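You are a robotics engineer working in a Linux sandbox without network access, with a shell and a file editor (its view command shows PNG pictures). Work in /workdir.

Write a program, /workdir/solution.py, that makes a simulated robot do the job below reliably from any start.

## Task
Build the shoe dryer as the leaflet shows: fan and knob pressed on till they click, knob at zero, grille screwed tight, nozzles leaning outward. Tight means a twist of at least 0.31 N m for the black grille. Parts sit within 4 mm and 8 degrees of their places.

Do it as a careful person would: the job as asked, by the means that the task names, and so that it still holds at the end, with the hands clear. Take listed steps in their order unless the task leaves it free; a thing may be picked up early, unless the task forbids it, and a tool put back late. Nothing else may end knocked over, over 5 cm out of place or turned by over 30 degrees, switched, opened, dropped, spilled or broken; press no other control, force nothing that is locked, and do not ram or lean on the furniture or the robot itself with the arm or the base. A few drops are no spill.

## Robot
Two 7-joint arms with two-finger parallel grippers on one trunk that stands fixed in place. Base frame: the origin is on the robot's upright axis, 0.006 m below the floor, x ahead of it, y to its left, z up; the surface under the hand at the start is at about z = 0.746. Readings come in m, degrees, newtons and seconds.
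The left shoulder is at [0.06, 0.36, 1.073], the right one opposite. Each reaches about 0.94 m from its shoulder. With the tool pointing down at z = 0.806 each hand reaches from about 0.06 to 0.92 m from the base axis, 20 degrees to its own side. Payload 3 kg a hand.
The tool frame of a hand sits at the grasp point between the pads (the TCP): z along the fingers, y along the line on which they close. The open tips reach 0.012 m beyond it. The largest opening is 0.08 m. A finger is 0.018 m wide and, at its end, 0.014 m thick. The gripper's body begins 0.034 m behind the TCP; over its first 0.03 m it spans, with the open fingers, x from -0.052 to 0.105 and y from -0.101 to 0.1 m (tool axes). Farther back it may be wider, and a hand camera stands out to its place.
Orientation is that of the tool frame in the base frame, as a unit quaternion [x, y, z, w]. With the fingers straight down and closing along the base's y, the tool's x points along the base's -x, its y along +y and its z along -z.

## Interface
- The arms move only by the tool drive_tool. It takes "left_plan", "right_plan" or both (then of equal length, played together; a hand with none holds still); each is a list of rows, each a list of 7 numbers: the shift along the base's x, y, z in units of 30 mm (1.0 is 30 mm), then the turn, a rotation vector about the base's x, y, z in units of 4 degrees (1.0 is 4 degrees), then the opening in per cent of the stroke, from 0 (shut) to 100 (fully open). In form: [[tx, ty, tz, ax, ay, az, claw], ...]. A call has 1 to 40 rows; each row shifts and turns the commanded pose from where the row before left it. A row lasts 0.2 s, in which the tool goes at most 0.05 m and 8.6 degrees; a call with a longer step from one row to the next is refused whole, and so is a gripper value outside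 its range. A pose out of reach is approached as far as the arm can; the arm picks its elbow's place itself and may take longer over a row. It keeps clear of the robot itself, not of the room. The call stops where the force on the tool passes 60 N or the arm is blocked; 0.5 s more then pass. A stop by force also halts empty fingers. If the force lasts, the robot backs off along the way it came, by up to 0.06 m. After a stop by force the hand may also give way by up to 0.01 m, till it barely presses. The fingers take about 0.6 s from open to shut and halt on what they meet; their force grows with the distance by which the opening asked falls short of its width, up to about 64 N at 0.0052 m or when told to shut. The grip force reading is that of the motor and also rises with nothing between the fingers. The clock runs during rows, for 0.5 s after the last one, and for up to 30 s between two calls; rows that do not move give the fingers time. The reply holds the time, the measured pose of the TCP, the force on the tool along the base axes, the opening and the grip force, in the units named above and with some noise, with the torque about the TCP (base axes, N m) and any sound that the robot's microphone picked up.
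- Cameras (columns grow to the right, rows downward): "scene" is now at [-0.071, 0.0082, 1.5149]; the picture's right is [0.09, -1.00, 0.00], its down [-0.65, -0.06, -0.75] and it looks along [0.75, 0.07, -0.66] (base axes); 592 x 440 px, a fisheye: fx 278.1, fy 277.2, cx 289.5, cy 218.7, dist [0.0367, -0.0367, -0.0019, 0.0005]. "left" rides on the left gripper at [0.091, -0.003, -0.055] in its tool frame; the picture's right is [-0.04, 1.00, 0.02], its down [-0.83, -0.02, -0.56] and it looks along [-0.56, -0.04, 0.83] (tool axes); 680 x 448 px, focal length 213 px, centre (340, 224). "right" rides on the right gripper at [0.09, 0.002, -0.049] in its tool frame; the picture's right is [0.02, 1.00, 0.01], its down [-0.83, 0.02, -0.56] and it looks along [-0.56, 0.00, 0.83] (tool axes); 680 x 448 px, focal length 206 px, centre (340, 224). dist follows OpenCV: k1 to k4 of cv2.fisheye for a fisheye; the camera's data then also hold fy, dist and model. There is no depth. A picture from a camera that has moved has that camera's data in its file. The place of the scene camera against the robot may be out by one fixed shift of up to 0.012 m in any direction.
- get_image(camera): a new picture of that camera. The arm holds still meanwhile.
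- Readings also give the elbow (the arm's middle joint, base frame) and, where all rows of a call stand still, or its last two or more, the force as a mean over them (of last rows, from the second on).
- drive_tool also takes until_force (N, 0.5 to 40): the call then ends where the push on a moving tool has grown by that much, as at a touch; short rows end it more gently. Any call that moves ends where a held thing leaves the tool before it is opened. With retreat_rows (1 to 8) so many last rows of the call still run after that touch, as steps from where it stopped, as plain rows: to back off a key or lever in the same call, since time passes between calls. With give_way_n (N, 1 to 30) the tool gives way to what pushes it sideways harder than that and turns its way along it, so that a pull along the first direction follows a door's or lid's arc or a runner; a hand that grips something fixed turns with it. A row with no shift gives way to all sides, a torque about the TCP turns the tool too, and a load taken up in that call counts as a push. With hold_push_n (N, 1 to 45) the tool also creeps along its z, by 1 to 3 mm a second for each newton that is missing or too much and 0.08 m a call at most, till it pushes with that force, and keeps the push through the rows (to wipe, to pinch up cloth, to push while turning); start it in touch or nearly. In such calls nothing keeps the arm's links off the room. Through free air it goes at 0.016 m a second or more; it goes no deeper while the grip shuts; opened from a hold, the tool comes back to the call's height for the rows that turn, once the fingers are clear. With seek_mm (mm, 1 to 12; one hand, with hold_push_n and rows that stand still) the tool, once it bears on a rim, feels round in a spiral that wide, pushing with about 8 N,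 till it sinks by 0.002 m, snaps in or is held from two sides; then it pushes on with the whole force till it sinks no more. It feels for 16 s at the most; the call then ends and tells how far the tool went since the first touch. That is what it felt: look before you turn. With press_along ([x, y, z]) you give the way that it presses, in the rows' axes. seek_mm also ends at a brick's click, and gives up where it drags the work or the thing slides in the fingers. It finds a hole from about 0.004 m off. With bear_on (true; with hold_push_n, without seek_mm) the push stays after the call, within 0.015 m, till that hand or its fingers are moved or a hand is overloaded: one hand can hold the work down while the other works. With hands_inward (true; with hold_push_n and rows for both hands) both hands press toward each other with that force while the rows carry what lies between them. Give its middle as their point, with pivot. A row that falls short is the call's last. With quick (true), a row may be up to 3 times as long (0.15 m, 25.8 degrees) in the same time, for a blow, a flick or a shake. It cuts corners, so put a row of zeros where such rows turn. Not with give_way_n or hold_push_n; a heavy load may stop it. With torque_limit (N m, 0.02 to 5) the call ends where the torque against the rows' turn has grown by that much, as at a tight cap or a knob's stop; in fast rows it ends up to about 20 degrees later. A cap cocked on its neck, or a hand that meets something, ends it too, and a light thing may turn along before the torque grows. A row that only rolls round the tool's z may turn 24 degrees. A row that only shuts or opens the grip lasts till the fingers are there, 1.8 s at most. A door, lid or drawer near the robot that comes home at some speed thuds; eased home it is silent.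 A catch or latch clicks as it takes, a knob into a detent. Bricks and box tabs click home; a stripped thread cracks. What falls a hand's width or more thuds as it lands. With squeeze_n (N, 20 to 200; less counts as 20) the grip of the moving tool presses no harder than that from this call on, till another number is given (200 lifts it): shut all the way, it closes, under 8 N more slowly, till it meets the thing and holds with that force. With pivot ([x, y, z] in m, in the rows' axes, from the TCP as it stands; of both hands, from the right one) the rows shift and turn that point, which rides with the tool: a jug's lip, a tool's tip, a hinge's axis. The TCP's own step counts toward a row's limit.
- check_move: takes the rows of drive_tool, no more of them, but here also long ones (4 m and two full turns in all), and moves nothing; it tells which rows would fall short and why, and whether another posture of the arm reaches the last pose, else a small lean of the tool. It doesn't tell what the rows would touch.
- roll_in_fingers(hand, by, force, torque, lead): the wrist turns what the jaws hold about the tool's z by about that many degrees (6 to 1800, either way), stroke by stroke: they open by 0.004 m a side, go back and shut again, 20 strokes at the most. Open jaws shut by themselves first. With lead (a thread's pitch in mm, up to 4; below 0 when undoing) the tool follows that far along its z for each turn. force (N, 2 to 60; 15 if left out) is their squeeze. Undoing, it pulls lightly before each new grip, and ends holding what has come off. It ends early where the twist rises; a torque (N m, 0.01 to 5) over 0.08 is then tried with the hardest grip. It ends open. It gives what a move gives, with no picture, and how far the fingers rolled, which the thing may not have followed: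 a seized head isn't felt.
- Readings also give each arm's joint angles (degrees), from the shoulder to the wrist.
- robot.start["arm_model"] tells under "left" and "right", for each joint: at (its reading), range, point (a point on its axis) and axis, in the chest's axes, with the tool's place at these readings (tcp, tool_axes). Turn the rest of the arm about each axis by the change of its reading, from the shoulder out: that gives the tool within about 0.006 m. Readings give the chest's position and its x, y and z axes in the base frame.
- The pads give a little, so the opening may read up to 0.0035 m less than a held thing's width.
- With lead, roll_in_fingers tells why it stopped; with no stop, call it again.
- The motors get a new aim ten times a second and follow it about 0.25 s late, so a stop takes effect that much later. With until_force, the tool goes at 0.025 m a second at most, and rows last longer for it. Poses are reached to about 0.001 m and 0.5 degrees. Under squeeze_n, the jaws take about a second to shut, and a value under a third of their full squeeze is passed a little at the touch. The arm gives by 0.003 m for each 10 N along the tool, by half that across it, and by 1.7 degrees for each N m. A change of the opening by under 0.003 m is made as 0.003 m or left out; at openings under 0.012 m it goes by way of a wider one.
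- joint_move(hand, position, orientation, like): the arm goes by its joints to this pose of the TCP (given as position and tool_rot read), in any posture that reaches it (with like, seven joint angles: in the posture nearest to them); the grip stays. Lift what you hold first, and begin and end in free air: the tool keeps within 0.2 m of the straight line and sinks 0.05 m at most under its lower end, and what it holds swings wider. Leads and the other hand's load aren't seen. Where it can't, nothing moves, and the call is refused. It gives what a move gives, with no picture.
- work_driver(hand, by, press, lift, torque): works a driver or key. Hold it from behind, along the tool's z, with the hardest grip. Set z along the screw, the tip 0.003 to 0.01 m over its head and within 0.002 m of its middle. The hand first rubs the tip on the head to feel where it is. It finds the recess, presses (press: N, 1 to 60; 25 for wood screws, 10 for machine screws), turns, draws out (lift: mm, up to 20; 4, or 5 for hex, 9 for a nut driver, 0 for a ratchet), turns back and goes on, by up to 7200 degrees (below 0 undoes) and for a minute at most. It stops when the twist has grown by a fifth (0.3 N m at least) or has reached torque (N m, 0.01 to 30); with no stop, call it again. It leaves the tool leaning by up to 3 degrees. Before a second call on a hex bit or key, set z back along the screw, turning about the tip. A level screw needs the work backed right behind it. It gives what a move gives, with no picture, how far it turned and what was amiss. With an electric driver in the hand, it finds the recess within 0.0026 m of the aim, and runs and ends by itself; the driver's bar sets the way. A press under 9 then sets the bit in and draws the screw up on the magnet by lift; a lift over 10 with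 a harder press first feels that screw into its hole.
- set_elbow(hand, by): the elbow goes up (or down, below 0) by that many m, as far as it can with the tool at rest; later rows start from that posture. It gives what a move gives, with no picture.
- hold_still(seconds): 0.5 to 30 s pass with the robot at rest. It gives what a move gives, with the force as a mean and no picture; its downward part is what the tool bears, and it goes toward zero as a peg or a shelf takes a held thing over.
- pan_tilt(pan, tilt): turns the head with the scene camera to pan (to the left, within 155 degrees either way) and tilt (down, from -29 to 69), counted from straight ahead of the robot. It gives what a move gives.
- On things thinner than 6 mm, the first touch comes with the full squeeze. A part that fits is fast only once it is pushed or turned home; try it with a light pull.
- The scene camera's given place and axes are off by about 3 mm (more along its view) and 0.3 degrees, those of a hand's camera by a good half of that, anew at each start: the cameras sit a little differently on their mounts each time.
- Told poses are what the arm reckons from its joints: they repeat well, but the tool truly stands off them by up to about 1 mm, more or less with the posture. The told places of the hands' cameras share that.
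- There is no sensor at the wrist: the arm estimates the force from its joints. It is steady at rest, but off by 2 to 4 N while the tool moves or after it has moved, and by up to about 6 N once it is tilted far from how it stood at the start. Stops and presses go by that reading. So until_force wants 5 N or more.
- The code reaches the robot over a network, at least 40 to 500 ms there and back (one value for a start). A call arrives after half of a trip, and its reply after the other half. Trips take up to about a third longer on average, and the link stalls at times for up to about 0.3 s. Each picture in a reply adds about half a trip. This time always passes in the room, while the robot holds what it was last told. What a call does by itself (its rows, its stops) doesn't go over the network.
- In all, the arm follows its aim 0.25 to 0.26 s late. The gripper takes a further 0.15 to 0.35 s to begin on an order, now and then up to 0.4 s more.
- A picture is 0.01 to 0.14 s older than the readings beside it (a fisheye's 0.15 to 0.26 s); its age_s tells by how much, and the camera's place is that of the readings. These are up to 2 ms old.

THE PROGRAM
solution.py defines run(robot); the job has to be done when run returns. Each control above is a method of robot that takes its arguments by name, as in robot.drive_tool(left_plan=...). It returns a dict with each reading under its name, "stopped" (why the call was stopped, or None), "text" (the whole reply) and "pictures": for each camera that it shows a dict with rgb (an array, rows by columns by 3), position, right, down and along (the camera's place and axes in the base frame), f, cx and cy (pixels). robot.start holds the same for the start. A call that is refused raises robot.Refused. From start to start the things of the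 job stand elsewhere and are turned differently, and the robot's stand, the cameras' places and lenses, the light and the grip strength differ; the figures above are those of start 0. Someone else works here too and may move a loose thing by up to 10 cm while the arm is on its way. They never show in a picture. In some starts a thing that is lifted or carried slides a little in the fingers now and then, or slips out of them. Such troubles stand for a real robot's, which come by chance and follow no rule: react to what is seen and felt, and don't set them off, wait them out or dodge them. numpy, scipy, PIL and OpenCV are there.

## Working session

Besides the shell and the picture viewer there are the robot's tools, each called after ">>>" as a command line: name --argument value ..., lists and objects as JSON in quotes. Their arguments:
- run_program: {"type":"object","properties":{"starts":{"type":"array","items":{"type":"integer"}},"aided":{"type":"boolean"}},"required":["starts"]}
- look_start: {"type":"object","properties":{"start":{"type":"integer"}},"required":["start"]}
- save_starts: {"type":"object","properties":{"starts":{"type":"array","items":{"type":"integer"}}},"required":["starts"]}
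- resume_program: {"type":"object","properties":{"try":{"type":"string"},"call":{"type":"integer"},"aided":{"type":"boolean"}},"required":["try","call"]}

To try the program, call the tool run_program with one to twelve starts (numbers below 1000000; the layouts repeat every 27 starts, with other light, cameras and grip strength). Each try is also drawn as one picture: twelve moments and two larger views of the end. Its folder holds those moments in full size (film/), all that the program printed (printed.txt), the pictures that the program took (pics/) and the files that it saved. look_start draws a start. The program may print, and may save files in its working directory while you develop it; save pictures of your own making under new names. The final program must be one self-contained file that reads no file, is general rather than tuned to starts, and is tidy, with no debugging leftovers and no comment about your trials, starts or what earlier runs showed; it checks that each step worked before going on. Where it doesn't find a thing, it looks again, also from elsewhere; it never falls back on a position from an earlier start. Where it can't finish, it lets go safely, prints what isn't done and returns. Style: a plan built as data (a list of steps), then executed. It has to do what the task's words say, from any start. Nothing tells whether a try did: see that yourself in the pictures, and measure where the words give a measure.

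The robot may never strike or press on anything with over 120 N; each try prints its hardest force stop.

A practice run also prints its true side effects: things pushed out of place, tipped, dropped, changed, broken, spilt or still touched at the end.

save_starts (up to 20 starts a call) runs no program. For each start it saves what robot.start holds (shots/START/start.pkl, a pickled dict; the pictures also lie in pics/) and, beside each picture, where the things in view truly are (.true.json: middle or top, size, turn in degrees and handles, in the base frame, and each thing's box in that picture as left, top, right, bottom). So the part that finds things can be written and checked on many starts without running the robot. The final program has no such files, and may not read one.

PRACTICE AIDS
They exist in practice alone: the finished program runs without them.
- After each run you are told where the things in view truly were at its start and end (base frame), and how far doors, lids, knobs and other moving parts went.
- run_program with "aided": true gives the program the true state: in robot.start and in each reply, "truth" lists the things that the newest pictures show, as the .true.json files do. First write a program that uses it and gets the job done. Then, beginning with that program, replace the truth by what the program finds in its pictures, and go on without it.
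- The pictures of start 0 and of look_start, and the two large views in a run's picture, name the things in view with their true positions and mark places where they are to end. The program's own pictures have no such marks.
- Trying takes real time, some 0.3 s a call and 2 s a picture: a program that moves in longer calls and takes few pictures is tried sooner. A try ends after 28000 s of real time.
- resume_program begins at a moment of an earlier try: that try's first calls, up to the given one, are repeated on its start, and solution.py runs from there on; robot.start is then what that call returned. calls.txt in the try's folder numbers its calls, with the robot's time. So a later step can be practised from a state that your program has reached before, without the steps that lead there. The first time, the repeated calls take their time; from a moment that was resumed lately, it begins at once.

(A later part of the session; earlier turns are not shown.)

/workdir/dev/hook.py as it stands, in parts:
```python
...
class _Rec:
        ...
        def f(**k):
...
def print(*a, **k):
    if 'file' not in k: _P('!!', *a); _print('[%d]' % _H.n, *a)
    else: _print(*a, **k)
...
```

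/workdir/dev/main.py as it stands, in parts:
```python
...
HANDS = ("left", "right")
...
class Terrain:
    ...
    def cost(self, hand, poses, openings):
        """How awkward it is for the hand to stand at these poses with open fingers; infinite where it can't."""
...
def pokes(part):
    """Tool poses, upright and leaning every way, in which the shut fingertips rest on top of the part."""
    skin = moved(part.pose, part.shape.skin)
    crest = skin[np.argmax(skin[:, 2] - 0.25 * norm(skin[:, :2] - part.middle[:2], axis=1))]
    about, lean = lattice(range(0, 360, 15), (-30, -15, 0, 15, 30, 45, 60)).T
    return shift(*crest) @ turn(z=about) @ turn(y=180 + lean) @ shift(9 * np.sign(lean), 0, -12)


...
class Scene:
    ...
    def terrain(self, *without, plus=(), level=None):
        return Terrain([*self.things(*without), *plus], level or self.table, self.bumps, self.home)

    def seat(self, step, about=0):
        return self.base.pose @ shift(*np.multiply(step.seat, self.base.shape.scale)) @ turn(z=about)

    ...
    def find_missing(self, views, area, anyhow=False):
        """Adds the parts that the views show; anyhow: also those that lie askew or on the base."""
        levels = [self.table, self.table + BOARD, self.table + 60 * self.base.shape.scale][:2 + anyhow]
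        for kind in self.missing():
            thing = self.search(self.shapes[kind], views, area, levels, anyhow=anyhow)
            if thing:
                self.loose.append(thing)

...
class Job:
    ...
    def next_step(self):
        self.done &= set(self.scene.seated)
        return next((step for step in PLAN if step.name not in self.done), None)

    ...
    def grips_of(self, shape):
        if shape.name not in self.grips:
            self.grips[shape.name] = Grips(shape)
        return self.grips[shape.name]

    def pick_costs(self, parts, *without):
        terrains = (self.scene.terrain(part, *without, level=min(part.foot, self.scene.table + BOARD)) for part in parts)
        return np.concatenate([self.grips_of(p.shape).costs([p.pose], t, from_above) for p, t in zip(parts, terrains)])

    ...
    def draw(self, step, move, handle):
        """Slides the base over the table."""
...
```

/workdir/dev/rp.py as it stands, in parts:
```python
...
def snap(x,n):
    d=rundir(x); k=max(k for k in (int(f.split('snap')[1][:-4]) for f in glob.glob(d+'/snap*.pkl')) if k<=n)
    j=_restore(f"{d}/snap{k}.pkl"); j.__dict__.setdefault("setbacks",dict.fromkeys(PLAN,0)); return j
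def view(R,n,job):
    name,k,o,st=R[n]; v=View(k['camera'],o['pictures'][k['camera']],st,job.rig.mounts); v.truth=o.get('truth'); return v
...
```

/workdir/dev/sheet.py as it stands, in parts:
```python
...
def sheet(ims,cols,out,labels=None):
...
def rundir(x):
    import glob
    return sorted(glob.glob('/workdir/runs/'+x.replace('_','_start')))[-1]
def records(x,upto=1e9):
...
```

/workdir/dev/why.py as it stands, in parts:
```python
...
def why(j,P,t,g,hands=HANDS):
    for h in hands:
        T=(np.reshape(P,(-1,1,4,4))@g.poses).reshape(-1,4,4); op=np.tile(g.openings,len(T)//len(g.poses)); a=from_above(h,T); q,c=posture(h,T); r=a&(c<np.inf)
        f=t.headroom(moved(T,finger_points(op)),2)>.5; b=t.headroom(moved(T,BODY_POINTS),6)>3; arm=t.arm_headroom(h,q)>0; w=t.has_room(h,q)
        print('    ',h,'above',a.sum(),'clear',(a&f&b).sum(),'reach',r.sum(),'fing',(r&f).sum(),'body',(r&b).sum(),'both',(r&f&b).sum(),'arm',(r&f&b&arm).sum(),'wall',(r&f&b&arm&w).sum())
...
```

>>> run_program --starts '[112,113,117,120,121,122,125,126,129,131,132,133]'

```text
start 112: the program ran to its end; ended at 1020 s after 686 calls; force stops 0; side effects: none; picture: runs/051_start112/film.png
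truly, at the start (base frame, m): shoe dryer base middle [0.75, -0.088, 0.773], turned -104.0 degrees; short black duct middle [0.824, -0.321, 0.78], turned 104.0 degrees; teal nozzle middle [0.935, 0.242, 0.791], turned 82.0 degrees; short black duct middle [0.695, -0.412, 0.78], turned -113.0 degrees; teal nozzle middle [0.862, 0.251, 0.791], turned 82.0 degrees; long white duct middle [0.768, -0.391, 0.808], turned 6.0 degrees; teal nozzle middle [0.921, 0.134, 0.791], turned -98.0 degrees; long white duct middle [0.768, -0.287, 0.808], turned -55.0 degrees; teal nozzle middle [0.798, 0.154, 0.791], turned 124.0 degrees; yellow charcoal cartridge middle [0.645, -0.481, 0.746], turned 157.0 degrees; yellow charcoal cartridge middle [0.559, -0.381, 0.765], turned -109.0 degrees; blue filter middle [0.722, 0.333, 0.749], turned -60.0 degrees; white fan wheel middle [0.62, -0.29, 0.754], turned -109.0 degrees; black grille middle [0.661, 0.116, 0.755], turned 56.0 degrees; orange timer knob middle [0.804, 0.221, 0.75], turned -94.0 degrees; duct board middle [0.68, -0.352, 0.743], turned -109.0 degrees
truly, at the end (base frame, m): shoe dryer base middle [0.706, -0.078, 0.773], turned -104.0 degrees; short black duct middle [0.615, -0.14, 0.83], turned -104.0 degrees; teal nozzle middle [0.659, 0.032, 0.898], turned 76.0 degrees; short black duct middle [0.655, 0.019, 0.83], turned -104.0 degrees; teal nozzle middle [0.612, -0.153, 0.898], turned -104.0 degrees; long white duct middle [0.797, -0.016, 0.858], turned 76.0 degrees; teal nozzle middle [0.754, -0.189, 0.956], turned -104.0 degrees; long white duct middle [0.757, -0.176, 0.858], turned 76.0 degrees; teal nozzle middle [0.8, -0.003, 0.956], turned 76.0 degrees; yellow charcoal cartridge middle [0.686, -0.159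, 0.783], turned -133.0 degrees; yellow charcoal cartridge middle [0.726, 0.002, 0.783], turned -42.0 degrees; blue filter middle [0.706, -0.077, 0.798], turned -87.0 degrees; black grille middle [0.706, -0.078, 0.808], turned 90.0 degrees; orange timer knob middle [0.629, -0.059, 0.799], turned -103.0 degrees
[686] The shoe dryer is built.
[686] time 1019.9 cpu 112

start 113: the program ran to its end; ended at 1285 s after 811 calls; force stops 0; side effects: none; picture: runs/051_start113/film.png
truly, at the start (base frame, m): shoe dryer base middle [0.736, 0.021, 0.781], turned -77.0 degrees; short black duct middle [0.834, -0.142, 0.788], turned -127.0 degrees; teal nozzle middle [0.767, 0.47, 0.8], turned 72.0 degrees; short black duct middle [0.845, -0.42, 0.754], turned 22.0 degrees; teal nozzle middle [0.667, 0.414, 0.8], turned 13.0 degrees; long white duct middle [0.87, -0.264, 0.818], turned -120.0 degrees; teal nozzle middle [0.77, 0.355, 0.8], turned -41.0 degrees; long white duct middle [0.934, -0.326, 0.818], turned 19.0 degrees; teal nozzle middle [0.683, 0.268, 0.8], turned -66.0 degrees; yellow charcoal cartridge middle [0.941, -0.192, 0.773], turned 120.0 degrees; yellow charcoal cartridge middle [0.72, -0.342, 0.773], turned -77.0 degrees; blue filter middle [0.537, 0.347, 0.756], turned 114.0 degrees; white fan wheel middle [0.724, -0.229, 0.762], turned -77.0 degrees; black grille middle [0.594, 0.2, 0.765], turned 173.0 degrees; orange timer knob middle [0.603, 0.415, 0.757], turned -13.0 degrees; nozzle board middle [0.672, 0.324, 0.75], turned -69.0 degrees
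truly, at the end (base frame, m): shoe dryer base middle [0.703, 0.01, 0.781], turned -81.0 degrees; short black duct middle [0.642, -0.087, 0.84], turned -80.0 degrees; teal nozzle middle [0.761, 0.119, 0.971], turned 100.0 degrees; short black duct middle [0.615, 0.082, 0.84], turned 100.0 degrees; teal nozzle middle [0.644, -0.101, 0.911], turned -81.0 degrees; long white duct middle [0.763, 0.106, 0.87], turned 99.0 degrees; teal nozzle middle [0.613, 0.095, 0.911], turned 100.0 degrees; long white duct middle [0.791, -0.062, 0.87], turned 99.0 degrees; teal nozzle middle [0.794, -0.076, 0.971], turned -81.0 degrees; yellow charcoal cartridge middle [0.716, -0.074, 0.791], turned -103.0 degrees; yellow charcoal cartridge middle [0.689, 0.094, 0.791], turned -19.0 degrees; blue filter middle [0.703, 0.01, 0.808], turned 95.0 degrees; black grille middle [0.703, 0.01, 0.817], turned -142.0 degrees; orange timer knob middle [0.621, -0.004, 0.809], turned -80.0 degrees
[270] knob: the knob is turned another way than it seemed
[290] knob: the knob is not where it was
[811] The shoe dryer is built.
[811] time 1285.0 cpu 175

start 117: the program ran to its end; ended at 1267 s after 679 calls; force stops 0; side effects: none; picture: runs/051_start117/film.png
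truly, at the start (base frame, m): shoe dryer base middle [0.632, 0.213, 0.788], turned 1.0 degrees; short black duct middle [0.766, 0.022, 0.795], turned -43.0 degrees; teal nozzle middle [0.759, 0.549, 0.806], turned 100.0 degrees; short black duct middle [0.689, -0.239, 0.767], turned 170.0 degrees; teal nozzle middle [0.668, 0.661, 0.771], turned 105.0 degrees; long white duct middle [0.792, -0.073, 0.823], turned 154.0 degrees; teal nozzle middle [0.777, 0.448, 0.806], turned -80.0 degrees; long white duct middle [0.703, -0.083, 0.823], turned 108.0 degrees; teal nozzle middle [0.709, 0.436, 0.806], turned -80.0 degrees; yellow charcoal cartridge middle [0.634, -0.14, 0.781], turned -92.0 degrees; yellow charcoal cartridge middle [0.572, -0.137, 0.781], turned -92.0 degrees; blue filter middle [0.502, 0.514, 0.763], turned 26.0 degrees; white fan wheel middle [0.605, -0.034, 0.77], turned -92.0 degrees; black grille middle [0.616, 0.403, 0.774], turned -152.0 degrees; orange timer knob middle [0.614, 0.514, 0.765], turned 45.0 degrees; duct board middle [0.679, -0.075, 0.759], turned -92.0 degrees
truly, at the end (base frame, m): shoe dryer base middle [0.632, 0.213, 0.788], turned 1.0 degrees; short black duct middle [0.552, 0.139, 0.844], turned 1.0 degrees; teal nozzle middle [0.724, 0.287, 0.969], turned 1.0 degrees; short black duct middle [0.689, -0.239, 0.767], turned 170.0 degrees; teal nozzle middle [0.668, 0.661, 0.771], turned 105.0 degrees; long white duct middle [0.712, 0.287, 0.873], turned 1.0 degrees; teal nozzle middle [0.777, 0.448, 0.806], turned -80.0 degrees; long white duct middle [0.549, 0.283, 0.873], turned -179.0 degrees; teal nozzle middle [0.535, 0.282, 0.969], turned -178.0 degrees; yellow charcoal cartridge middle [0.713, 0.215, 0.798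], turned -100.0 degrees; yellow charcoal cartridge middle [0.551, 0.212, 0.798], turned -102.0 degrees; blue filter middle [0.631, 0.213, 0.813], turned 179.0 degrees; black grille middle [0.632, 0.213, 0.823], turned 116.0 degrees; orange timer knob middle [0.634, 0.134, 0.815], turned 2.0 degrees
[130] filter: the part has left the fingers
[525] second short duct: no hand can bring the part to its seat
[538] second short duct: no hand can bring the part to its seat
[551] second short duct: no hand can bring the part to its seat
[566] second short duct: no hand can bring the part to its seat
[579] second short duct: no hand can bring the part to its seat
[592] second short duct: no hand can bring the part to its seat
[605] second short duct: no hand can bring the part to its seat
[620] second short duct: no hand can bring the part to its seat
[633] second short duct: no hand can bring the part to its seat
[647] second short duct: no hand can bring the part to its seat
[659] second short duct: no hand can bring the part to its seat
[674] second short duct: no hand can bring the part to its seat
[679] Not done: second short duct, first low nozzle, second low nozzle
[679] time 1267.2 cpu 252

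start 120: the program ran to its end; ended at 1174 s after 638 calls; force stops 0; side effects: none; picture: runs/051_start120/film.png
truly, at the start (base frame, m): shoe dryer base middle [0.631, 0.068, 0.783], turned -90.0 degrees; short black duct middle [0.666, -0.198, 0.79], turned -41.0 degrees; teal nozzle middle [0.76, 0.375, 0.801], turned 83.0 degrees; short black duct middle [0.747, -0.062, 0.758], turned 169.0 degrees; teal nozzle middle [0.685, 0.384, 0.801], turned 83.0 degrees; long white duct middle [0.655, -0.133, 0.817], turned -42.0 degrees; teal nozzle middle [0.747, 0.268, 0.801], turned -97.0 degrees; long white duct middle [0.797, -0.326, 0.81], turned 47.0 degrees; teal nozzle middle [0.652, 0.262, 0.801], turned 158.0 degrees; yellow charcoal cartridge middle [0.794, -0.17, 0.768], turned -39.0 degrees; yellow charcoal cartridge middle [0.54, -0.277, 0.776], turned -90.0 degrees; blue filter middle [0.523, 0.44, 0.76], turned -6.0 degrees; white fan wheel middle [0.567, -0.175, 0.765], turned -90.0 degrees; black grille middle [0.479, 0.256, 0.766], turned -19.0 degrees; orange timer knob middle [0.612, 0.398, 0.761], turned -167.0 degrees; duct board middle [0.642, -0.212, 0.754], turned -90.0 degrees
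truly, at the end (base frame, m): shoe dryer base middle [0.631, 0.069, 0.783], turned -90.0 degrees; short black duct middle [0.56, 0.148, 0.838], turned -90.0 degrees; teal nozzle middle [0.561, 0.161, 0.904], turned 90.0 degrees; short black duct middle [0.561, -0.011, 0.838], turned 91.0 degrees; teal nozzle middle [0.561, -0.024, 0.904], turned -90.0 degrees; long white duct middle [0.701, 0.148, 0.866], turned -90.0 degrees; teal nozzle middle [0.702, -0.025, 0.96], turned -90.0 degrees; long white duct middle [0.701, -0.011, 0.866], turned 90.0 degrees; teal nozzle middle [0.701, 0.161, 0.96], turned 90.0 degrees; yellow charcoal cartridge middle [0.631, 0.148, 0.792], turned -11.0 degrees; yellow charcoal cartridge middle [0.631, -0.011, 0.792], turned -50.0 degrees; blue filter middle [0.631, 0.069, 0.808], turned -32.0 degrees; black grille middle [0.631, 0.069, 0.817], turned 84.0 degrees; orange timer knob middle [0.554, 0.069, 0.809], turned -90.0 degrees
[638] The shoe dryer is built.
[638] time 1174.3 cpu 129

start 121: the program ran to its end; ended at 1185 s after 698 calls; force stops 0; side effects: none; picture: runs/051_start121/film.png
truly, at the start (base frame, m): shoe dryer base middle [0.635, 0.095, 0.783], turned -179.0 degrees; short black duct middle [0.903, -0.309, 0.757], turned 78.0 degrees; teal nozzle middle [0.815, 0.456, 0.801], turned 56.0 degrees; short black duct middle [0.834, -0.1, 0.789], turned -67.0 degrees; teal nozzle middle [0.705, 0.468, 0.801], turned 20.0 degrees; long white duct middle [0.717, -0.161, 0.818], turned 159.0 degrees; teal nozzle middle [0.797, 0.303, 0.801], turned -87.0 degrees; long white duct middle [0.785, -0.206, 0.818], turned -69.0 degrees; teal nozzle middle [0.724, 0.3, 0.801], turned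 -87.0 degrees; yellow charcoal cartridge middle [0.715, -0.276, 0.775], turned 100.0 degrees; yellow charcoal cartridge middle [0.598, -0.239, 0.775], turned -93.0 degrees; blue filter middle [0.592, 0.469, 0.759], turned -173.0 degrees; white fan wheel middle [0.632, -0.135, 0.764], turned -93.0 degrees; black grille middle [0.564, 0.272, 0.768], turned 77.0 degrees; orange timer knob middle [0.629, 0.393, 0.76], turned -114.0 degrees; nozzle board middle [0.678, 0.355, 0.754], turned -87.0 degrees
truly, at the end (base frame, m): shoe dryer base middle [0.634, 0.094, 0.783], turned -179.0 degrees; short black duct middle [0.552, 0.166, 0.839], turned 0.0 degrees; teal nozzle middle [0.73, 0.023, 0.964], turned 1.0 degrees; short black duct middle [0.715, 0.168, 0.839], turned 1.0 degrees; teal nozzle middle [0.54, 0.021, 0.964], turned -179.0 degrees; long white duct middle [0.553, 0.021, 0.868], turned 1.0 degrees; teal nozzle middle [0.539, 0.167, 0.907], turned 180.0 degrees; long white duct middle [0.717, 0.023, 0.868], turned 0.0 degrees; teal nozzle middle [0.728, 0.168, 0.907], turned 1.0 degrees; yellow charcoal cartridge middle [0.716, 0.095, 0.792], turned 60.0 degrees; yellow charcoal cartridge middle [0.552, 0.094, 0.792], turned -84.0 degrees; blue filter middle [0.635, 0.094, 0.808], turned 147.0 degrees; black grille middle [0.634, 0.094, 0.817], turned 75.0 degrees; orange timer knob middle [0.634, 0.174, 0.809], turned 179.0 degrees
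[323] first long duct: the part has left the fingers
[698] The shoe dryer is built.
[698] time 1184.5 cpu 157

start 122: the program ran to its end; ended at 1177 s after 842 calls; force stops 0; side effects: none; picture: runs/051_start122/film.png
truly, at the start (base frame, m): shoe dryer base middle [0.66, 0.11, 0.785], turned -82.0 degrees; short black duct middle [0.732, -0.152, 0.792], turned 59.0 degrees; teal nozzle middle [0.74, 0.613, 0.762], turned 180.0 degrees; short black duct middle [0.706, -0.067, 0.792], turned -21.0 degrees; teal nozzle middle [0.623, 0.483, 0.804], turned 50.0 degrees; long white duct middle [0.759, -0.235, 0.821], turned -101.0 degrees; teal nozzle middle [0.727, 0.332, 0.804], turned -93.0 degrees; long white duct middle [0.839, -0.1, 0.821], turned -96.0 degrees; teal nozzle middle [0.631, 0.322, 0.804], turned 12.0 degrees; yellow charcoal cartridge middle [0.803, -0.221, 0.778], turned 124.0 degrees; yellow charcoal cartridge middle [0.604, -0.234, 0.778], turned -83.0 degrees; blue filter middle [0.497, 0.474, 0.761], turned 167.0 degrees; white fan wheel middle [0.619, -0.124, 0.766], turned -83.0 degrees; black grille middle [0.524, 0.33, 0.77], turned -30.0 degrees; orange timer knob middle [0.585, 0.415, 0.762], turned 157.0 degrees; duct board middle [0.701, -0.153, 0.755], turned -83.0 degrees
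truly, at the end (base frame, m): shoe dryer base middle [0.66, 0.11, 0.785], turned -82.0 degrees; short black duct middle [0.576, 0.182, 0.843], turned 98.0 degrees; teal nozzle middle [0.574, 0.195, 0.912], turned 98.0 degrees; short black duct middle [0.598, 0.017, 0.843], turned -82.0 degrees; teal nozzle middle [0.746, 0.024, 0.97], turned -83.0 degrees; long white duct middle [0.722, 0.202, 0.872], turned -82.0 degrees; teal nozzle middle [0.6, 0.004, 0.912], turned -83.0 degrees; long white duct middle [0.745, 0.037, 0.872], turned -83.0 degrees; teal nozzle middle [0.721, 0.215, 0.97], turned 96.0 degrees; yellow charcoal cartridge middle [0.672, 0.027, 0.795], turned 118.0 degrees; yellow charcoal cartridge middle [0.649, 0.192, 0.797], turned -38.0 degrees; blue filter middle [0.661, 0.11, 0.811], turned 139.0 degrees; black grille middle [0.66, 0.11, 0.82], turned -11.0 degrees; orange timer knob middle [0.58, 0.099, 0.812], turned -82.0 degrees; nozzle board middle [0.619, 0.395, 0.756], turned -93.0 degrees
[289] first cartridge: the part has left the fingers
[362] first cartridge: the part has left the fingers
[407] first cartridge: the part has left the fingers
[407] withdrawing: the part has left the fingers
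[684] first short duct: the part is not in its seat
[842] The shoe dryer is built.
[842] time 1176.9 cpu 170

start 125: the program ran to its end; ended at 1137 s after 677 calls; force stops 0; side effects: none; picture: runs/051_start125/film.png
truly, at the start (base frame, m): shoe dryer base middle [0.7, 0.027, 0.778], turned -98.0 degrees; short black duct middle [0.852, -0.376, 0.753], turned -105.0 degrees; teal nozzle middle [0.842, 0.375, 0.796], turned 80.0 degrees; short black duct middle [0.813, -0.194, 0.784], turned -94.0 degrees; teal nozzle middle [0.771, 0.388, 0.796], turned 80.0 degrees; long white duct middle [0.788, -0.267, 0.812], turned 28.0 degrees; teal nozzle middle [0.822, 0.263, 0.796], turned -100.0 degrees; long white duct middle [0.724, -0.354, 0.812], turned 100.0 degrees; teal nozzle middle [0.751, 0.276, 0.796], turned -100.0 degrees; yellow charcoal cartridge middle [0.732, -0.296, 0.77], turned 36.0 degrees; yellow charcoal cartridge middle [0.562, -0.303, 0.77], turned -98.0 degrees; blue filter middle [0.696, 0.439, 0.755], turned 35.0 degrees; white fan wheel middle [0.604, -0.205, 0.76], turned -98.0 degrees; black grille middle [0.607, 0.243, 0.764], turned 42.0 degrees; orange timer knob middle [0.692, 0.361, 0.756], turned 33.0 degrees; duct board middle [0.673, -0.252, 0.749], turned -98.0 degrees
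truly, at the end (base frame, m): shoe dryer base middle [0.7, 0.027, 0.778], turned -98.0 degrees; short black duct middle [0.619, -0.043, 0.833], turned 82.0 degrees; teal nozzle middle [0.782, 0.109, 0.956], turned 82.0 degrees; short black duct middle [0.641, 0.116, 0.833], turned -98.0 degrees; teal nozzle middle [0.757, -0.075, 0.956], turned -99.0 degrees; long white duct middle [0.781, 0.096, 0.861], turned 82.0 degrees; teal nozzle middle [0.616, -0.055, 0.9], turned -98.0 degrees; long white duct middle [0.759, -0.062, 0.861], turned -99.0 degrees; teal nozzle middle [0.643, 0.128, 0.9], turned 82.0 degrees; yellow charcoal cartridge middle [0.689, -0.053, 0.787], turned -51.0 degrees; yellow charcoal cartridge middle [0.711, 0.106, 0.787], turned -38.0 degrees; blue filter middle [0.7, 0.027, 0.803], turned 5.0 degrees; black grille middle [0.7, 0.027, 0.812], turned 9.0 degrees; orange timer knob middle [0.623, 0.037, 0.804], turned -97.0 degrees
[677] The shoe dryer is built.
[677] time 1136.7 cpu 130

start 126: the program ran to its end; ended at 944 s after 610 calls; force stops 0; side effects: none; picture: runs/051_start126/film.png
truly, at the start (base frame, m): shoe dryer base middle [0.617, 0.132, 0.781], turned 4.0 degrees; short black duct middle [0.89, -0.076, 0.76], turned -57.0 degrees; teal nozzle middle [0.848, 0.476, 0.798], turned -21.0 degrees; short black duct middle [0.69, -0.184, 0.787], turned -177.0 degrees; teal nozzle middle [0.772, 0.454, 0.798], turned 83.0 degrees; long white duct middle [0.75, -0.099, 0.816], turned -52.0 degrees; teal nozzle middle [0.827, 0.335, 0.798], turned -97.0 degrees; long white duct middle [0.808, -0.201, 0.816], turned -44.0 degrees; teal nozzle middle [0.758, 0.344, 0.798], turned -97.0 degrees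; yellow charcoal cartridge middle [0.626, -0.24, 0.773], turned -93.0 degrees; yellow charcoal cartridge middle [0.565, -0.237, 0.773], turned -93.0 degrees; blue filter middle [0.583, 0.521, 0.754], turned -125.0 degrees; white fan wheel middle [0.599, -0.134, 0.762], turned -93.0 degrees; black grille middle [0.507, 0.383, 0.758], turned -14.0 degrees; orange timer knob middle [0.682, 0.429, 0.757], turned -77.0 degrees; duct board middle [0.673, -0.176, 0.751], turned -93.0 degrees
truly, at the end (base frame, m): shoe dryer base middle [0.618, 0.132, 0.781], turned 4.0 degrees; short black duct middle [0.704, 0.065, 0.837], turned -176.0 degrees; teal nozzle middle [0.519, 0.198, 0.962], turned -177.0 degrees; short black duct middle [0.541, 0.055, 0.837], turned -176.0 degrees; teal nozzle middle [0.709, 0.21, 0.962], turned 4.0 degrees; long white duct middle [0.695, 0.21, 0.865], turned 4.0 degrees; teal nozzle middle [0.528, 0.055, 0.905], turned -177.0 degrees; long white duct middle [0.532, 0.199, 0.865], turned 4.0 degrees; teal nozzle middle [0.717, 0.066, 0.905], turned 4.0 degrees; yellow charcoal cartridge middle [0.7, 0.138, 0.79], turned -135.0 degrees; yellow charcoal cartridge middle [0.536, 0.127, 0.79], turned -78.0 degrees; blue filter middle [0.618, 0.132, 0.806], turned -159.0 degrees; black grille middle [0.618, 0.132, 0.815], turned 13.0 degrees; orange timer knob middle [0.623, 0.054, 0.807], turned 5.0 degrees
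[610] The shoe dryer is built.
[610] time 943.7 cpu 138

start 129: the program ran to its end; ended at 870 s after 538 calls; force stops 0; side effects: none; picture: runs/051_start129/film.png
truly, at the start (base frame, m): shoe dryer base middle [0.648, 0.02, 0.771], turned -95.0 degrees; short black duct middle [0.705, -0.194, 0.778], turned 158.0 degrees; teal nozzle middle [0.791, 0.416, 0.789], turned -144.0 degrees; short black duct middle [0.68, -0.297, 0.778], turned -64.0 degrees; teal nozzle middle [0.717, 0.378, 0.789], turned 97.0 degrees; long white duct middle [0.663, -0.382, 0.807], turned -64.0 degrees; teal nozzle middle [0.802, 0.277, 0.789], turned -83.0 degrees; long white duct middle [0.87, -0.364, 0.75], turned -103.0 degrees; teal nozzle middle [0.735, 0.239, 0.789], turned 66.0 degrees; yellow charcoal cartridge middle [0.582, -0.336, 0.764], turned -96.0 degrees; yellow charcoal cartridge middle [0.521, -0.33, 0.764], turned -96.0 degrees; blue filter middle [0.546, 0.401, 0.748], turned 152.0 degrees; white fan wheel middle [0.56, -0.228, 0.753], turned -96.0 degrees; black grille middle [0.576, 0.222, 0.757], turned 126.0 degrees; orange timer knob middle [0.648, 0.337, 0.748], turned 33.0 degrees; duct board middle [0.632, -0.274, 0.742], turned -96.0 degrees
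truly, at the end (base frame, m): shoe dryer base middle [0.647, 0.021, 0.771], turned -95.0 degrees; short black duct middle [0.705, -0.194, 0.778], turned 158.0 degrees; teal nozzle middle [0.791, 0.416, 0.789], turned -144.0 degrees; short black duct middle [0.68, -0.297, 0.778], turned -64.0 degrees; teal nozzle middle [0.717, 0.378, 0.789], turned 97.0 degrees; long white duct middle [0.726, 0.097, 0.856], turned 86.0 degrees; teal nozzle middle [0.802, 0.277, 0.789], turned -83.0 degrees; long white duct middle [0.87, -0.364, 0.75], turned -103.0 degrees; teal nozzle middle [0.735, 0.239, 0.789], turned 66.0 degrees; yellow charcoal cartridge middle [0.641, -0.061, 0.781], turned -24.0 degrees; yellow charcoal cartridge middle [0.654, 0.102, 0.781], turned -24.0 degrees; blue filter middle [0.648, 0.022, 0.797], turned 125.0 degrees; black grille middle [0.647, 0.021, 0.806], turned -147.0 degrees; orange timer knob middle [0.568, 0.028, 0.798], turned -95.0 degrees
[339] second long duct: no hand can bring the part to its seat
[356] second long duct: no hand can bring the part to its seat
[374] second long duct: no hand can bring the part to its seat
[392] second long duct: no hand can bring the part to its seat
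[410] second long duct: no hand can bring the part to its seat
[426] second long duct: no hand can bring the part to its seat
[443] second long duct: no hand can bring the part to its seat
[462] second long duct: no hand can bring the part to its seat
[480] second long duct: no hand can bring the part to its seat
[499] second long duct: no hand can bring the part to its seat
[518] second long duct: no hand can bring the part to its seat
[533] second long duct: no hand can bring the part to its seat
[538] Not done: second long duct, first high nozzle, second high nozzle, first short duct, second short duct, first low nozzle, second low nozzle
[538] time 870.4 cpu 222

start 131: the program ran to its end; ended at 1207 s after 827 calls; force stops 0; side effects: none; picture: runs/051_start131/film.png
truly, at the start (base frame, m): shoe dryer base middle [0.659, 0.297, 0.79], turned -80.0 degrees; short black duct middle [0.709, 0.101, 0.796], turned -86.0 degrees; teal nozzle middle [0.749, 0.654, 0.807], turned 99.0 degrees; short black duct middle [0.729, -0.013, 0.796], turned 108.0 degrees; teal nozzle middle [0.618, 0.698, 0.807], turned -105.0 degrees; long white duct middle [0.882, -0.155, 0.763], turned -179.0 degrees; teal nozzle middle [0.769, 0.506, 0.807], turned 91.0 degrees; long white duct middle [0.799, -0.165, 0.768], turned -78.0 degrees; teal nozzle middle [0.693, 0.533, 0.807], turned -83.0 degrees; yellow charcoal cartridge middle [0.836, -0.107, 0.762], turned -178.0 degrees; yellow charcoal cartridge middle [0.625, -0.064, 0.782], turned -80.0 degrees; blue filter middle [0.46, 0.675, 0.761], turned -115.0 degrees; white fan wheel middle [0.635, 0.048, 0.77], turned -80.0 degrees; black grille middle [0.488, 0.494, 0.771], turned -6.0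 degrees; orange timer knob middle [0.647, 0.583, 0.765], turned -179.0 degrees; nozzle board middle [0.644, 0.584, 0.758], turned -83.0 degrees
truly, at the end (base frame, m): shoe dryer base middle [0.659, 0.297, 0.79], turned -79.0 degrees; short black duct middle [0.601, 0.2, 0.848], turned -79.0 degrees; teal nozzle middle [0.603, 0.187, 0.918], turned -80.0 degrees; short black duct middle [0.57, 0.366, 0.848], turned 100.0 degrees; teal nozzle middle [0.715, 0.407, 0.977], turned 101.0 degrees; long white duct middle [0.747, 0.228, 0.877], turned -80.0 degrees; teal nozzle middle [0.567, 0.379, 0.918], turned 101.0 degrees; long white duct middle [0.717, 0.394, 0.877], turned 101.0 degrees; teal nozzle middle [0.75, 0.214, 0.977], turned -79.0 degrees; yellow charcoal cartridge middle [0.674, 0.214, 0.801], turned 143.0 degrees; yellow charcoal cartridge middle [0.643, 0.38, 0.8], turned -126.0 degrees; blue filter middle [0.659, 0.296, 0.816], turned -135.0 degrees; black grille middle [0.659, 0.297, 0.825], turned 28.0 degrees; orange timer knob middle [0.578, 0.282, 0.817], turned -79.0 degrees
[511] second long duct: no hand can bring the part to its seat
[540] second long duct: the part has left the fingers
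[827] The shoe dryer is built.
[827] time 1207.4 cpu 212

start 132: the program ran to its end; ended at 1122 s after 687 calls; force stops 0; side effects: none; picture: runs/051_start132/film.png
truly, at the start (base frame, m): shoe dryer base middle [0.665, 0.306, 0.789], turned -79.0 degrees; short black duct middle [0.743, 0.052, 0.796], turned 69.0 degrees; teal nozzle middle [0.718, 0.708, 0.808], turned 178.0 degrees; short black duct middle [0.717, 0.134, 0.796], turned 175.0 degrees; teal nozzle middle [0.642, 0.65, 0.808], turned 100.0 degrees; long white duct middle [0.862, 0.235, 0.768], turned -13.0 degrees; teal nozzle middle [0.733, 0.552, 0.808], turned -80.0 degrees; long white duct middle [0.828, 0.058, 0.825], turned -166.0 degrees; teal nozzle middle [0.67, 0.524, 0.808], turned 89.0 degrees; yellow charcoal cartridge middle [0.867, -0.032, 0.781], turned -8.0 degrees; yellow charcoal cartridge middle [0.628, -0.045, 0.781], turned -81.0 degrees; blue filter middle [0.507, 0.683, 0.765], turned 7.0 degrees; white fan wheel middle [0.64, 0.065, 0.77], turned -81.0 degrees; black grille middle [0.517, 0.495, 0.774], turned 115.0 degrees; orange timer knob middle [0.575, 0.584, 0.766], turned -164.0 degrees; duct board middle [0.722, 0.039, 0.759], turned -81.0 degrees
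truly, at the end (base frame, m): shoe dryer base middle [0.623, 0.301, 0.789], turned -81.0 degrees; short black duct middle [0.537, 0.371, 0.846], turned 99.0 degrees; teal nozzle middle [0.71, 0.217, 0.974], turned -80.0 degrees; short black duct middle [0.563, 0.207, 0.846], turned 100.0 degrees; teal nozzle middle [0.681, 0.408, 0.974], turned 99.0 degrees; long white duct middle [0.708, 0.23, 0.875], turned -81.0 degrees; teal nozzle middle [0.535, 0.384, 0.916], turned 99.0 degrees; long white duct middle [0.683, 0.395, 0.875], turned 99.0 degrees; teal nozzle middle [0.565, 0.194, 0.916], turned -80.0 degrees; yellow charcoal cartridge middle [0.636, 0.218, 0.799], turned 84.0 degrees; yellow charcoal cartridge middle [0.61, 0.384, 0.799], turned -97.0 degrees; blue filter middle [0.624, 0.301, 0.815], turned -26.0 degrees; black grille middle [0.623, 0.301, 0.824], turned 160.0 degrees; orange timer knob middle [0.544, 0.288, 0.816], turned -80.0 degrees; nozzle board middle [0.609, 0.587, 0.76], turned -80.0 degrees
[687] The shoe dryer is built.
[687] time 1121.7 cpu 118

start 133: the program ran to its end; ended at 1562 s after 829 calls; force stops 0; side effects: none; picture: runs/051_start133/film.png
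truly, at the start (base frame, m): shoe dryer base middle [0.646, 0.284, 0.77], turned -81.0 degrees; short black duct middle [0.779, 0.012, 0.777], turned -50.0 degrees; teal nozzle middle [0.711, 0.676, 0.789], turned 111.0 degrees; short black duct middle [0.794, 0.106, 0.777], turned 137.0 degrees; teal nozzle middle [0.644, 0.651, 0.789], turned 111.0 degrees; long white duct middle [0.851, -0.05, 0.805], turned -173.0 degrees; teal nozzle middle [0.752, 0.568, 0.789], turned -69.0 degrees; long white duct middle [0.834, -0.177, 0.744], turned -176.0 degrees; teal nozzle middle [0.684, 0.542, 0.789], turned -69.0 degrees; yellow charcoal cartridge middle [0.856, 0.06, 0.755], turned 69.0 degrees; yellow charcoal cartridge middle [0.612, -0.091, 0.762], turned -80.0 degrees; blue filter middle [0.473, 0.607, 0.747], turned -110.0 degrees; white fan wheel middle [0.622, 0.017, 0.752], turned -80.0 degrees; black grille middle [0.42, 0.489, 0.747], turned -80.0 degrees; orange timer knob middle [0.579, 0.622, 0.748], turned 63.0 degrees; duct board middle [0.704, -0.008, 0.741], turned -80.0 degrees
truly, at the end (base frame, m): shoe dryer base middle [0.646, 0.283, 0.77], turned -81.0 degrees; short black duct middle [0.562, 0.352, 0.826], turned 99.0 degrees; teal nozzle middle [0.703, 0.388, 0.951], turned 99.0 degrees; short black duct middle [0.588, 0.191, 0.826], turned 99.0 degrees; teal nozzle middle [0.733, 0.201, 0.951], turned -81.0 degrees; long white duct middle [0.705, 0.375, 0.855], turned -81.0 degrees; teal nozzle middle [0.561, 0.365, 0.894], turned 99.0 degrees; long white duct middle [0.73, 0.214, 0.855], turned -81.0 degrees; teal nozzle middle [0.59, 0.178, 0.894], turned -81.0 degrees; yellow charcoal cartridge middle [0.658, 0.202, 0.78],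 turned -168.0 degrees; yellow charcoal cartridge middle [0.633, 0.364, 0.78], turned -96.0 degrees; blue filter middle [0.646, 0.284, 0.795], turned -142.0 degrees; black grille middle [0.646, 0.283, 0.804], turned 95.0 degrees; orange timer knob middle [0.568, 0.271, 0.796], turned -82.0 degrees
[704] first low nozzle: the part has left the fingers
[704] withdrawing: the part has left the fingers
[829] The shoe dryer is built.
[829] time 1562.2 cpu 139
```

```bash
cd /workdir/dev; cat why.py; for x in 051_117 051_129; do grep -n "ROUTE\|search.*duct" ../runs/${x/_/_start}/log.txt | cut -c1-150 | head -32; done
```

```text
"""why.py RUN_S CALL: explains the routing at a snapshot"""
from rp import *
from rp import _H
np.set_printoptions(precision=0,suppress=True)
def why(j,P,t,g,hands=HANDS):
    for h in hands:
        T=(np.reshape(P,(-1,1,4,4))@g.poses).reshape(-1,4,4); op=np.tile(g.openings,len(T)//len(g.poses)); a=from_above(h,T); q,c=posture(h,T); r=a&(c<np.inf)
        f=t.headroom(moved(T,finger_points(op)),2)>.5; b=t.headroom(moved(T,BODY_POINTS),6)>3; arm=t.arm_headroom(h,q)>0; w=t.has_room(h,q)
        print('    ',h,'above',a.sum(),'clear',(a&f&b).sum(),'reach',r.sum(),'fing',(r&f).sum(),'body',(r&b).sum(),'both',(r&f&b).sum(),'arm',(r&f&b&arm).sum(),'wall',(r&f&b&arm&w).sum())
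if __name__=='__main__':
    j=snap(sys.argv[1],int(sys.argv[2])); sc=j.scene; st=j.next_step(); g=j.grips_of(sc.shapes[st.kind])
    print(st.name,'base',sc.base.middle,'leaflet',sc.leaflet and sc.leaflet.pose[:3,3],'bumps',len(sc.bumps)); print(*[f'{t.shape.name[:5]}{t.middle}' for t in sc.loose]); why(j,sc.seat(st,st.turns),sc.terrain(),g)
    for p in sc.loose:
        if p.shape.name==st.kind:
            print('  ',p.middle,j.pick_costs([p]).min()); why(j,p.pose,sc.terrain(p,level=min(p.foot,sc.table+8)),g)
            print('   way',[(t.shape.name,t.middle,j.pick_costs([t]).min().round(1)) for t in j.in_the_way([p])])
67:      search long duct (array([703.7, -82.2, 824.3]), '')
68:      search long duct (array([791.9, -72.9, 825.9]), '')
70:      search short duct (array([766. ,  21.2, 795.7]), '')
71:      search short duct (array([ 690. , -239.4,  767.8]), '')
75:  ROUTE fan [605.7 -34.8 770.2] pick left g178 lean0 insert left g178 lean0
153:  ROUTE filter [501.5 513.  765.2] pick left g43 lean1 insert left g43 lean10
194:  ROUTE filter [620.  254.7 823.5] pick left g13 lean10 set_down left g13 lean10
224:  ROUTE filter [366.1  55.9 758. ] pick right g51 lean10 insert right g51 lean10
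269:  ROUTE grille [613.9 402.7 774.4] pick left g9 lean0 insert left g9 lean0
380:  ROUTE knob [612.1 513.1 767. ] pick left g341 lean0 insert left g341 lean0
450:  ROUTE cartridge [ 572.7 -137.5  781.1] pick right g283 lean0 insert right g283 lean0
489:  ROUTE cartridge [ 634.1 -139.9  781.1] pick left g121 lean0 insert left g121 lean0
539:  ROUTE long duct [703.7 -82.2 824.3] pick left g59 lean0 insert left g59 lean0
578:  ROUTE long duct [791.9 -72.9 825.9] pick left g15 lean20 insert left g15 lean20
619:  ROUTE nozzle [758.5 549.1 806.5] pick left g16 lean0 insert left g16 lean0
662:  ROUTE nozzle [708.  435.8 808.6] pick left g87 lean10 insert left g87 lean10
705:  ROUTE short duct [766.   21.2 795.7] pick left g66 lean0 insert left g66 lean0
760:      search short duct (array([ 689.6, -239.7,  769. ]), '')
776:      search short duct (array([ 689.7, -239.7,  768.6]), '')
794:      search short duct (array([ 689.7, -239.8,  769.3]), '')
810:      search short duct (array([ 689.5, -239.8,  769.2]), '')
826:      search short duct (array([ 689.7, -239.8,  768.8]), '')
842:      search short duct (array([ 689.7, -239.7,  768.8]), '')
860:      search short duct (array([ 689.5, -239.7,  768.9]), '')
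876:      search short duct (array([ 689.8, -239.8,  768.6]), '')
893:      search short duct (array([ 689.5, -239.8,  768.8]), '')
908:      search short duct (array([ 689.5, -239.7,  769.1]), '')
926:      search short duct (array([ 689.4, -239.9,  769.2]), '')
64:      search long duct (array([ 869.9, -363.3,  753.1]), '')
65:      search long duct (array([ 663.4, -381.6,  809.1]), '')
67:      search short duct (array([ 704.6, -193.6,  779.8]), '')
68:      search short duct (array([ 681.3, -297.1,  780.4]), '')
72:  ROUTE fan [ 559.6 -228.2  754.8] pick left g195 lean0 insert left g195 lean0
117:  ROUTE filter [544.1 400.3 750.3] pick left g33 lean10 insert left g33 lean10
153:  ROUTE grille [574.5 222.3 757.6] pick right g6 lean0 insert right g6 lean0
252:  ROUTE knob [645.6 337.2 750.7] pick left g739 lean20 set_down left g739 lean20
284:  ROUTE knob [406.   38.3 742.7] pick right g125 lean0 insert right g125 lean0
362:  ROUTE cartridge [ 521.  -329.7  765.4] pick right g13 lean0 insert right g13 lean0
400:  ROUTE cartridge [ 583.1 -335.7  765.7] pick right g148 lean0 insert right g148 lean0
440:  ROUTE long duct [ 663.4 -381.6  809.1] pick right g58 lean5 insert right g58 lean5
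498:      search long duct (array([ 869.3, -363.5,  752.4]), '')
519:      search long duct (array([ 869. , -363.2,  752. ]), '')
541:      search long duct (array([ 869.2, -363.1,  752.1]), '')
562:      search long duct (array([ 869.1, -363.7,  751.2]), '')
581:      search long duct (array([ 869.4, -363.5,  752.7]), '')
601:      search long duct (array([ 869.2, -364.3,  751.8]), '')
623:      search long duct (array([ 869. , -363.2,  752.4]), '')
644:      search long duct (array([ 869.4, -363.4,  751.9]), '')
666:      search long duct (array([ 869.3, -364.3,  750.8]), '')
688:      search long duct (array([ 869.3, -363.7,  752.7]), '')
706:      search long duct (array([ 869.5, -363.5,  752.2]), '')
```

```bash
cd /workdir/dev; cat > lie.py <<'E'
from why import *
def load(x,kind):
    ks=sorted(int(f.split('snap')[1][:-4]) for f in glob.glob(rundir(x)+'/snap*.pkl'))
    n=int([l for l in open(rundir(x)+'/printed.txt') if 'no hand can' in l][1].split(']')[0][1:]); a=max(k for k in ks if k<n)
    R=records(x,n); ns=[m for m in range(a+1,n+1) if R[m][0]=='get_image']; j=snap(x,n); sc=j.scene
    vs=[view(R,m,j) for m in ns]; X,Y,_=j.concern; sc.find_missing(vs,((X-200,X+200),(Y-200,Y+200)),True)
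    return j,[t for t in sc.loose if t.shape.name==kind][-1],vs,ns
if __name__=='__main__':
  ims=[];lab=[]
  for x,kind in (('051_117','short duct'),('051_129','long duct')):
    j,p,vs,ns=load(x,kind); sc=j.scene; g=j.grips_of(p.shape)
    print(x,np.round(p.pose,2).tolist(),p.foot-sc.table,p.top-sc.table)
    t=sc.terrain(p,level=min(p.foot,sc.table+8)); why(j,p.pose,t,g)
    print('pick',j.pick_costs([p]).min(2),'pokes',[(t.cost(h,pokes(p),np.zeros(168))<np.inf).sum() for h in HANDS])
    st=j.next_step(); why(j,sc.seat(st,st.turns),sc.terrain(),g)
    ims+=[draw(v,[p]) for v in vs[:2]]; lab+=ns[:2]
  sheet(ims,2,'a',lab)
E
python3 lie.py
```

```text
051_117 [[0.7, 0.7, -0.17, 696.01], [-0.12, -0.12, -0.99, -202.49], [-0.71, 0.71, 0.0, 768.91], [0.0, 0.0, 0.0, 1.0]] 0.34826325980191086 36.35143594173337
     left above 0 clear 0 reach 0 fing 0 body 0 both 0 arm 0 wall 0
     right above 0 clear 0 reach 0 fing 0 body 0 both 0 arm 0 wall 0
pick [[inf inf]] pokes [np.int64(15), np.int64(127)]
     left above 676 clear 372 reach 415 fing 365 body 229 both 219 arm 187 wall 187
     right above 676 clear 372 reach 272 fing 234 body 228 both 210 arm 210 wall 210
051_129 [[-0.16, -0.16, 0.97, 804.33], [-0.69, -0.69, -0.23, -348.31], [0.7, -0.71, -0.0, 752.44], [0.0, 0.0, 0.0, 1.0]] -0.07787316009842016 36.114249816991105
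     left above 0 clear 0 reach 0 fing 0 body 0 both 0 arm 0 wall 0
     right above 0 clear 0 reach 0 fing 0 body 0 both 0 arm 0 wall 0
pick [[inf inf]] pokes [np.int64(0), np.int64(49)]
     left above 560 clear 530 reach 266 fing 264 body 256 both 256 arm 252 wall 252
     right above 560 clear 530 reach 318 fing 312 body 310 both 310 arm 310 wall 310
```

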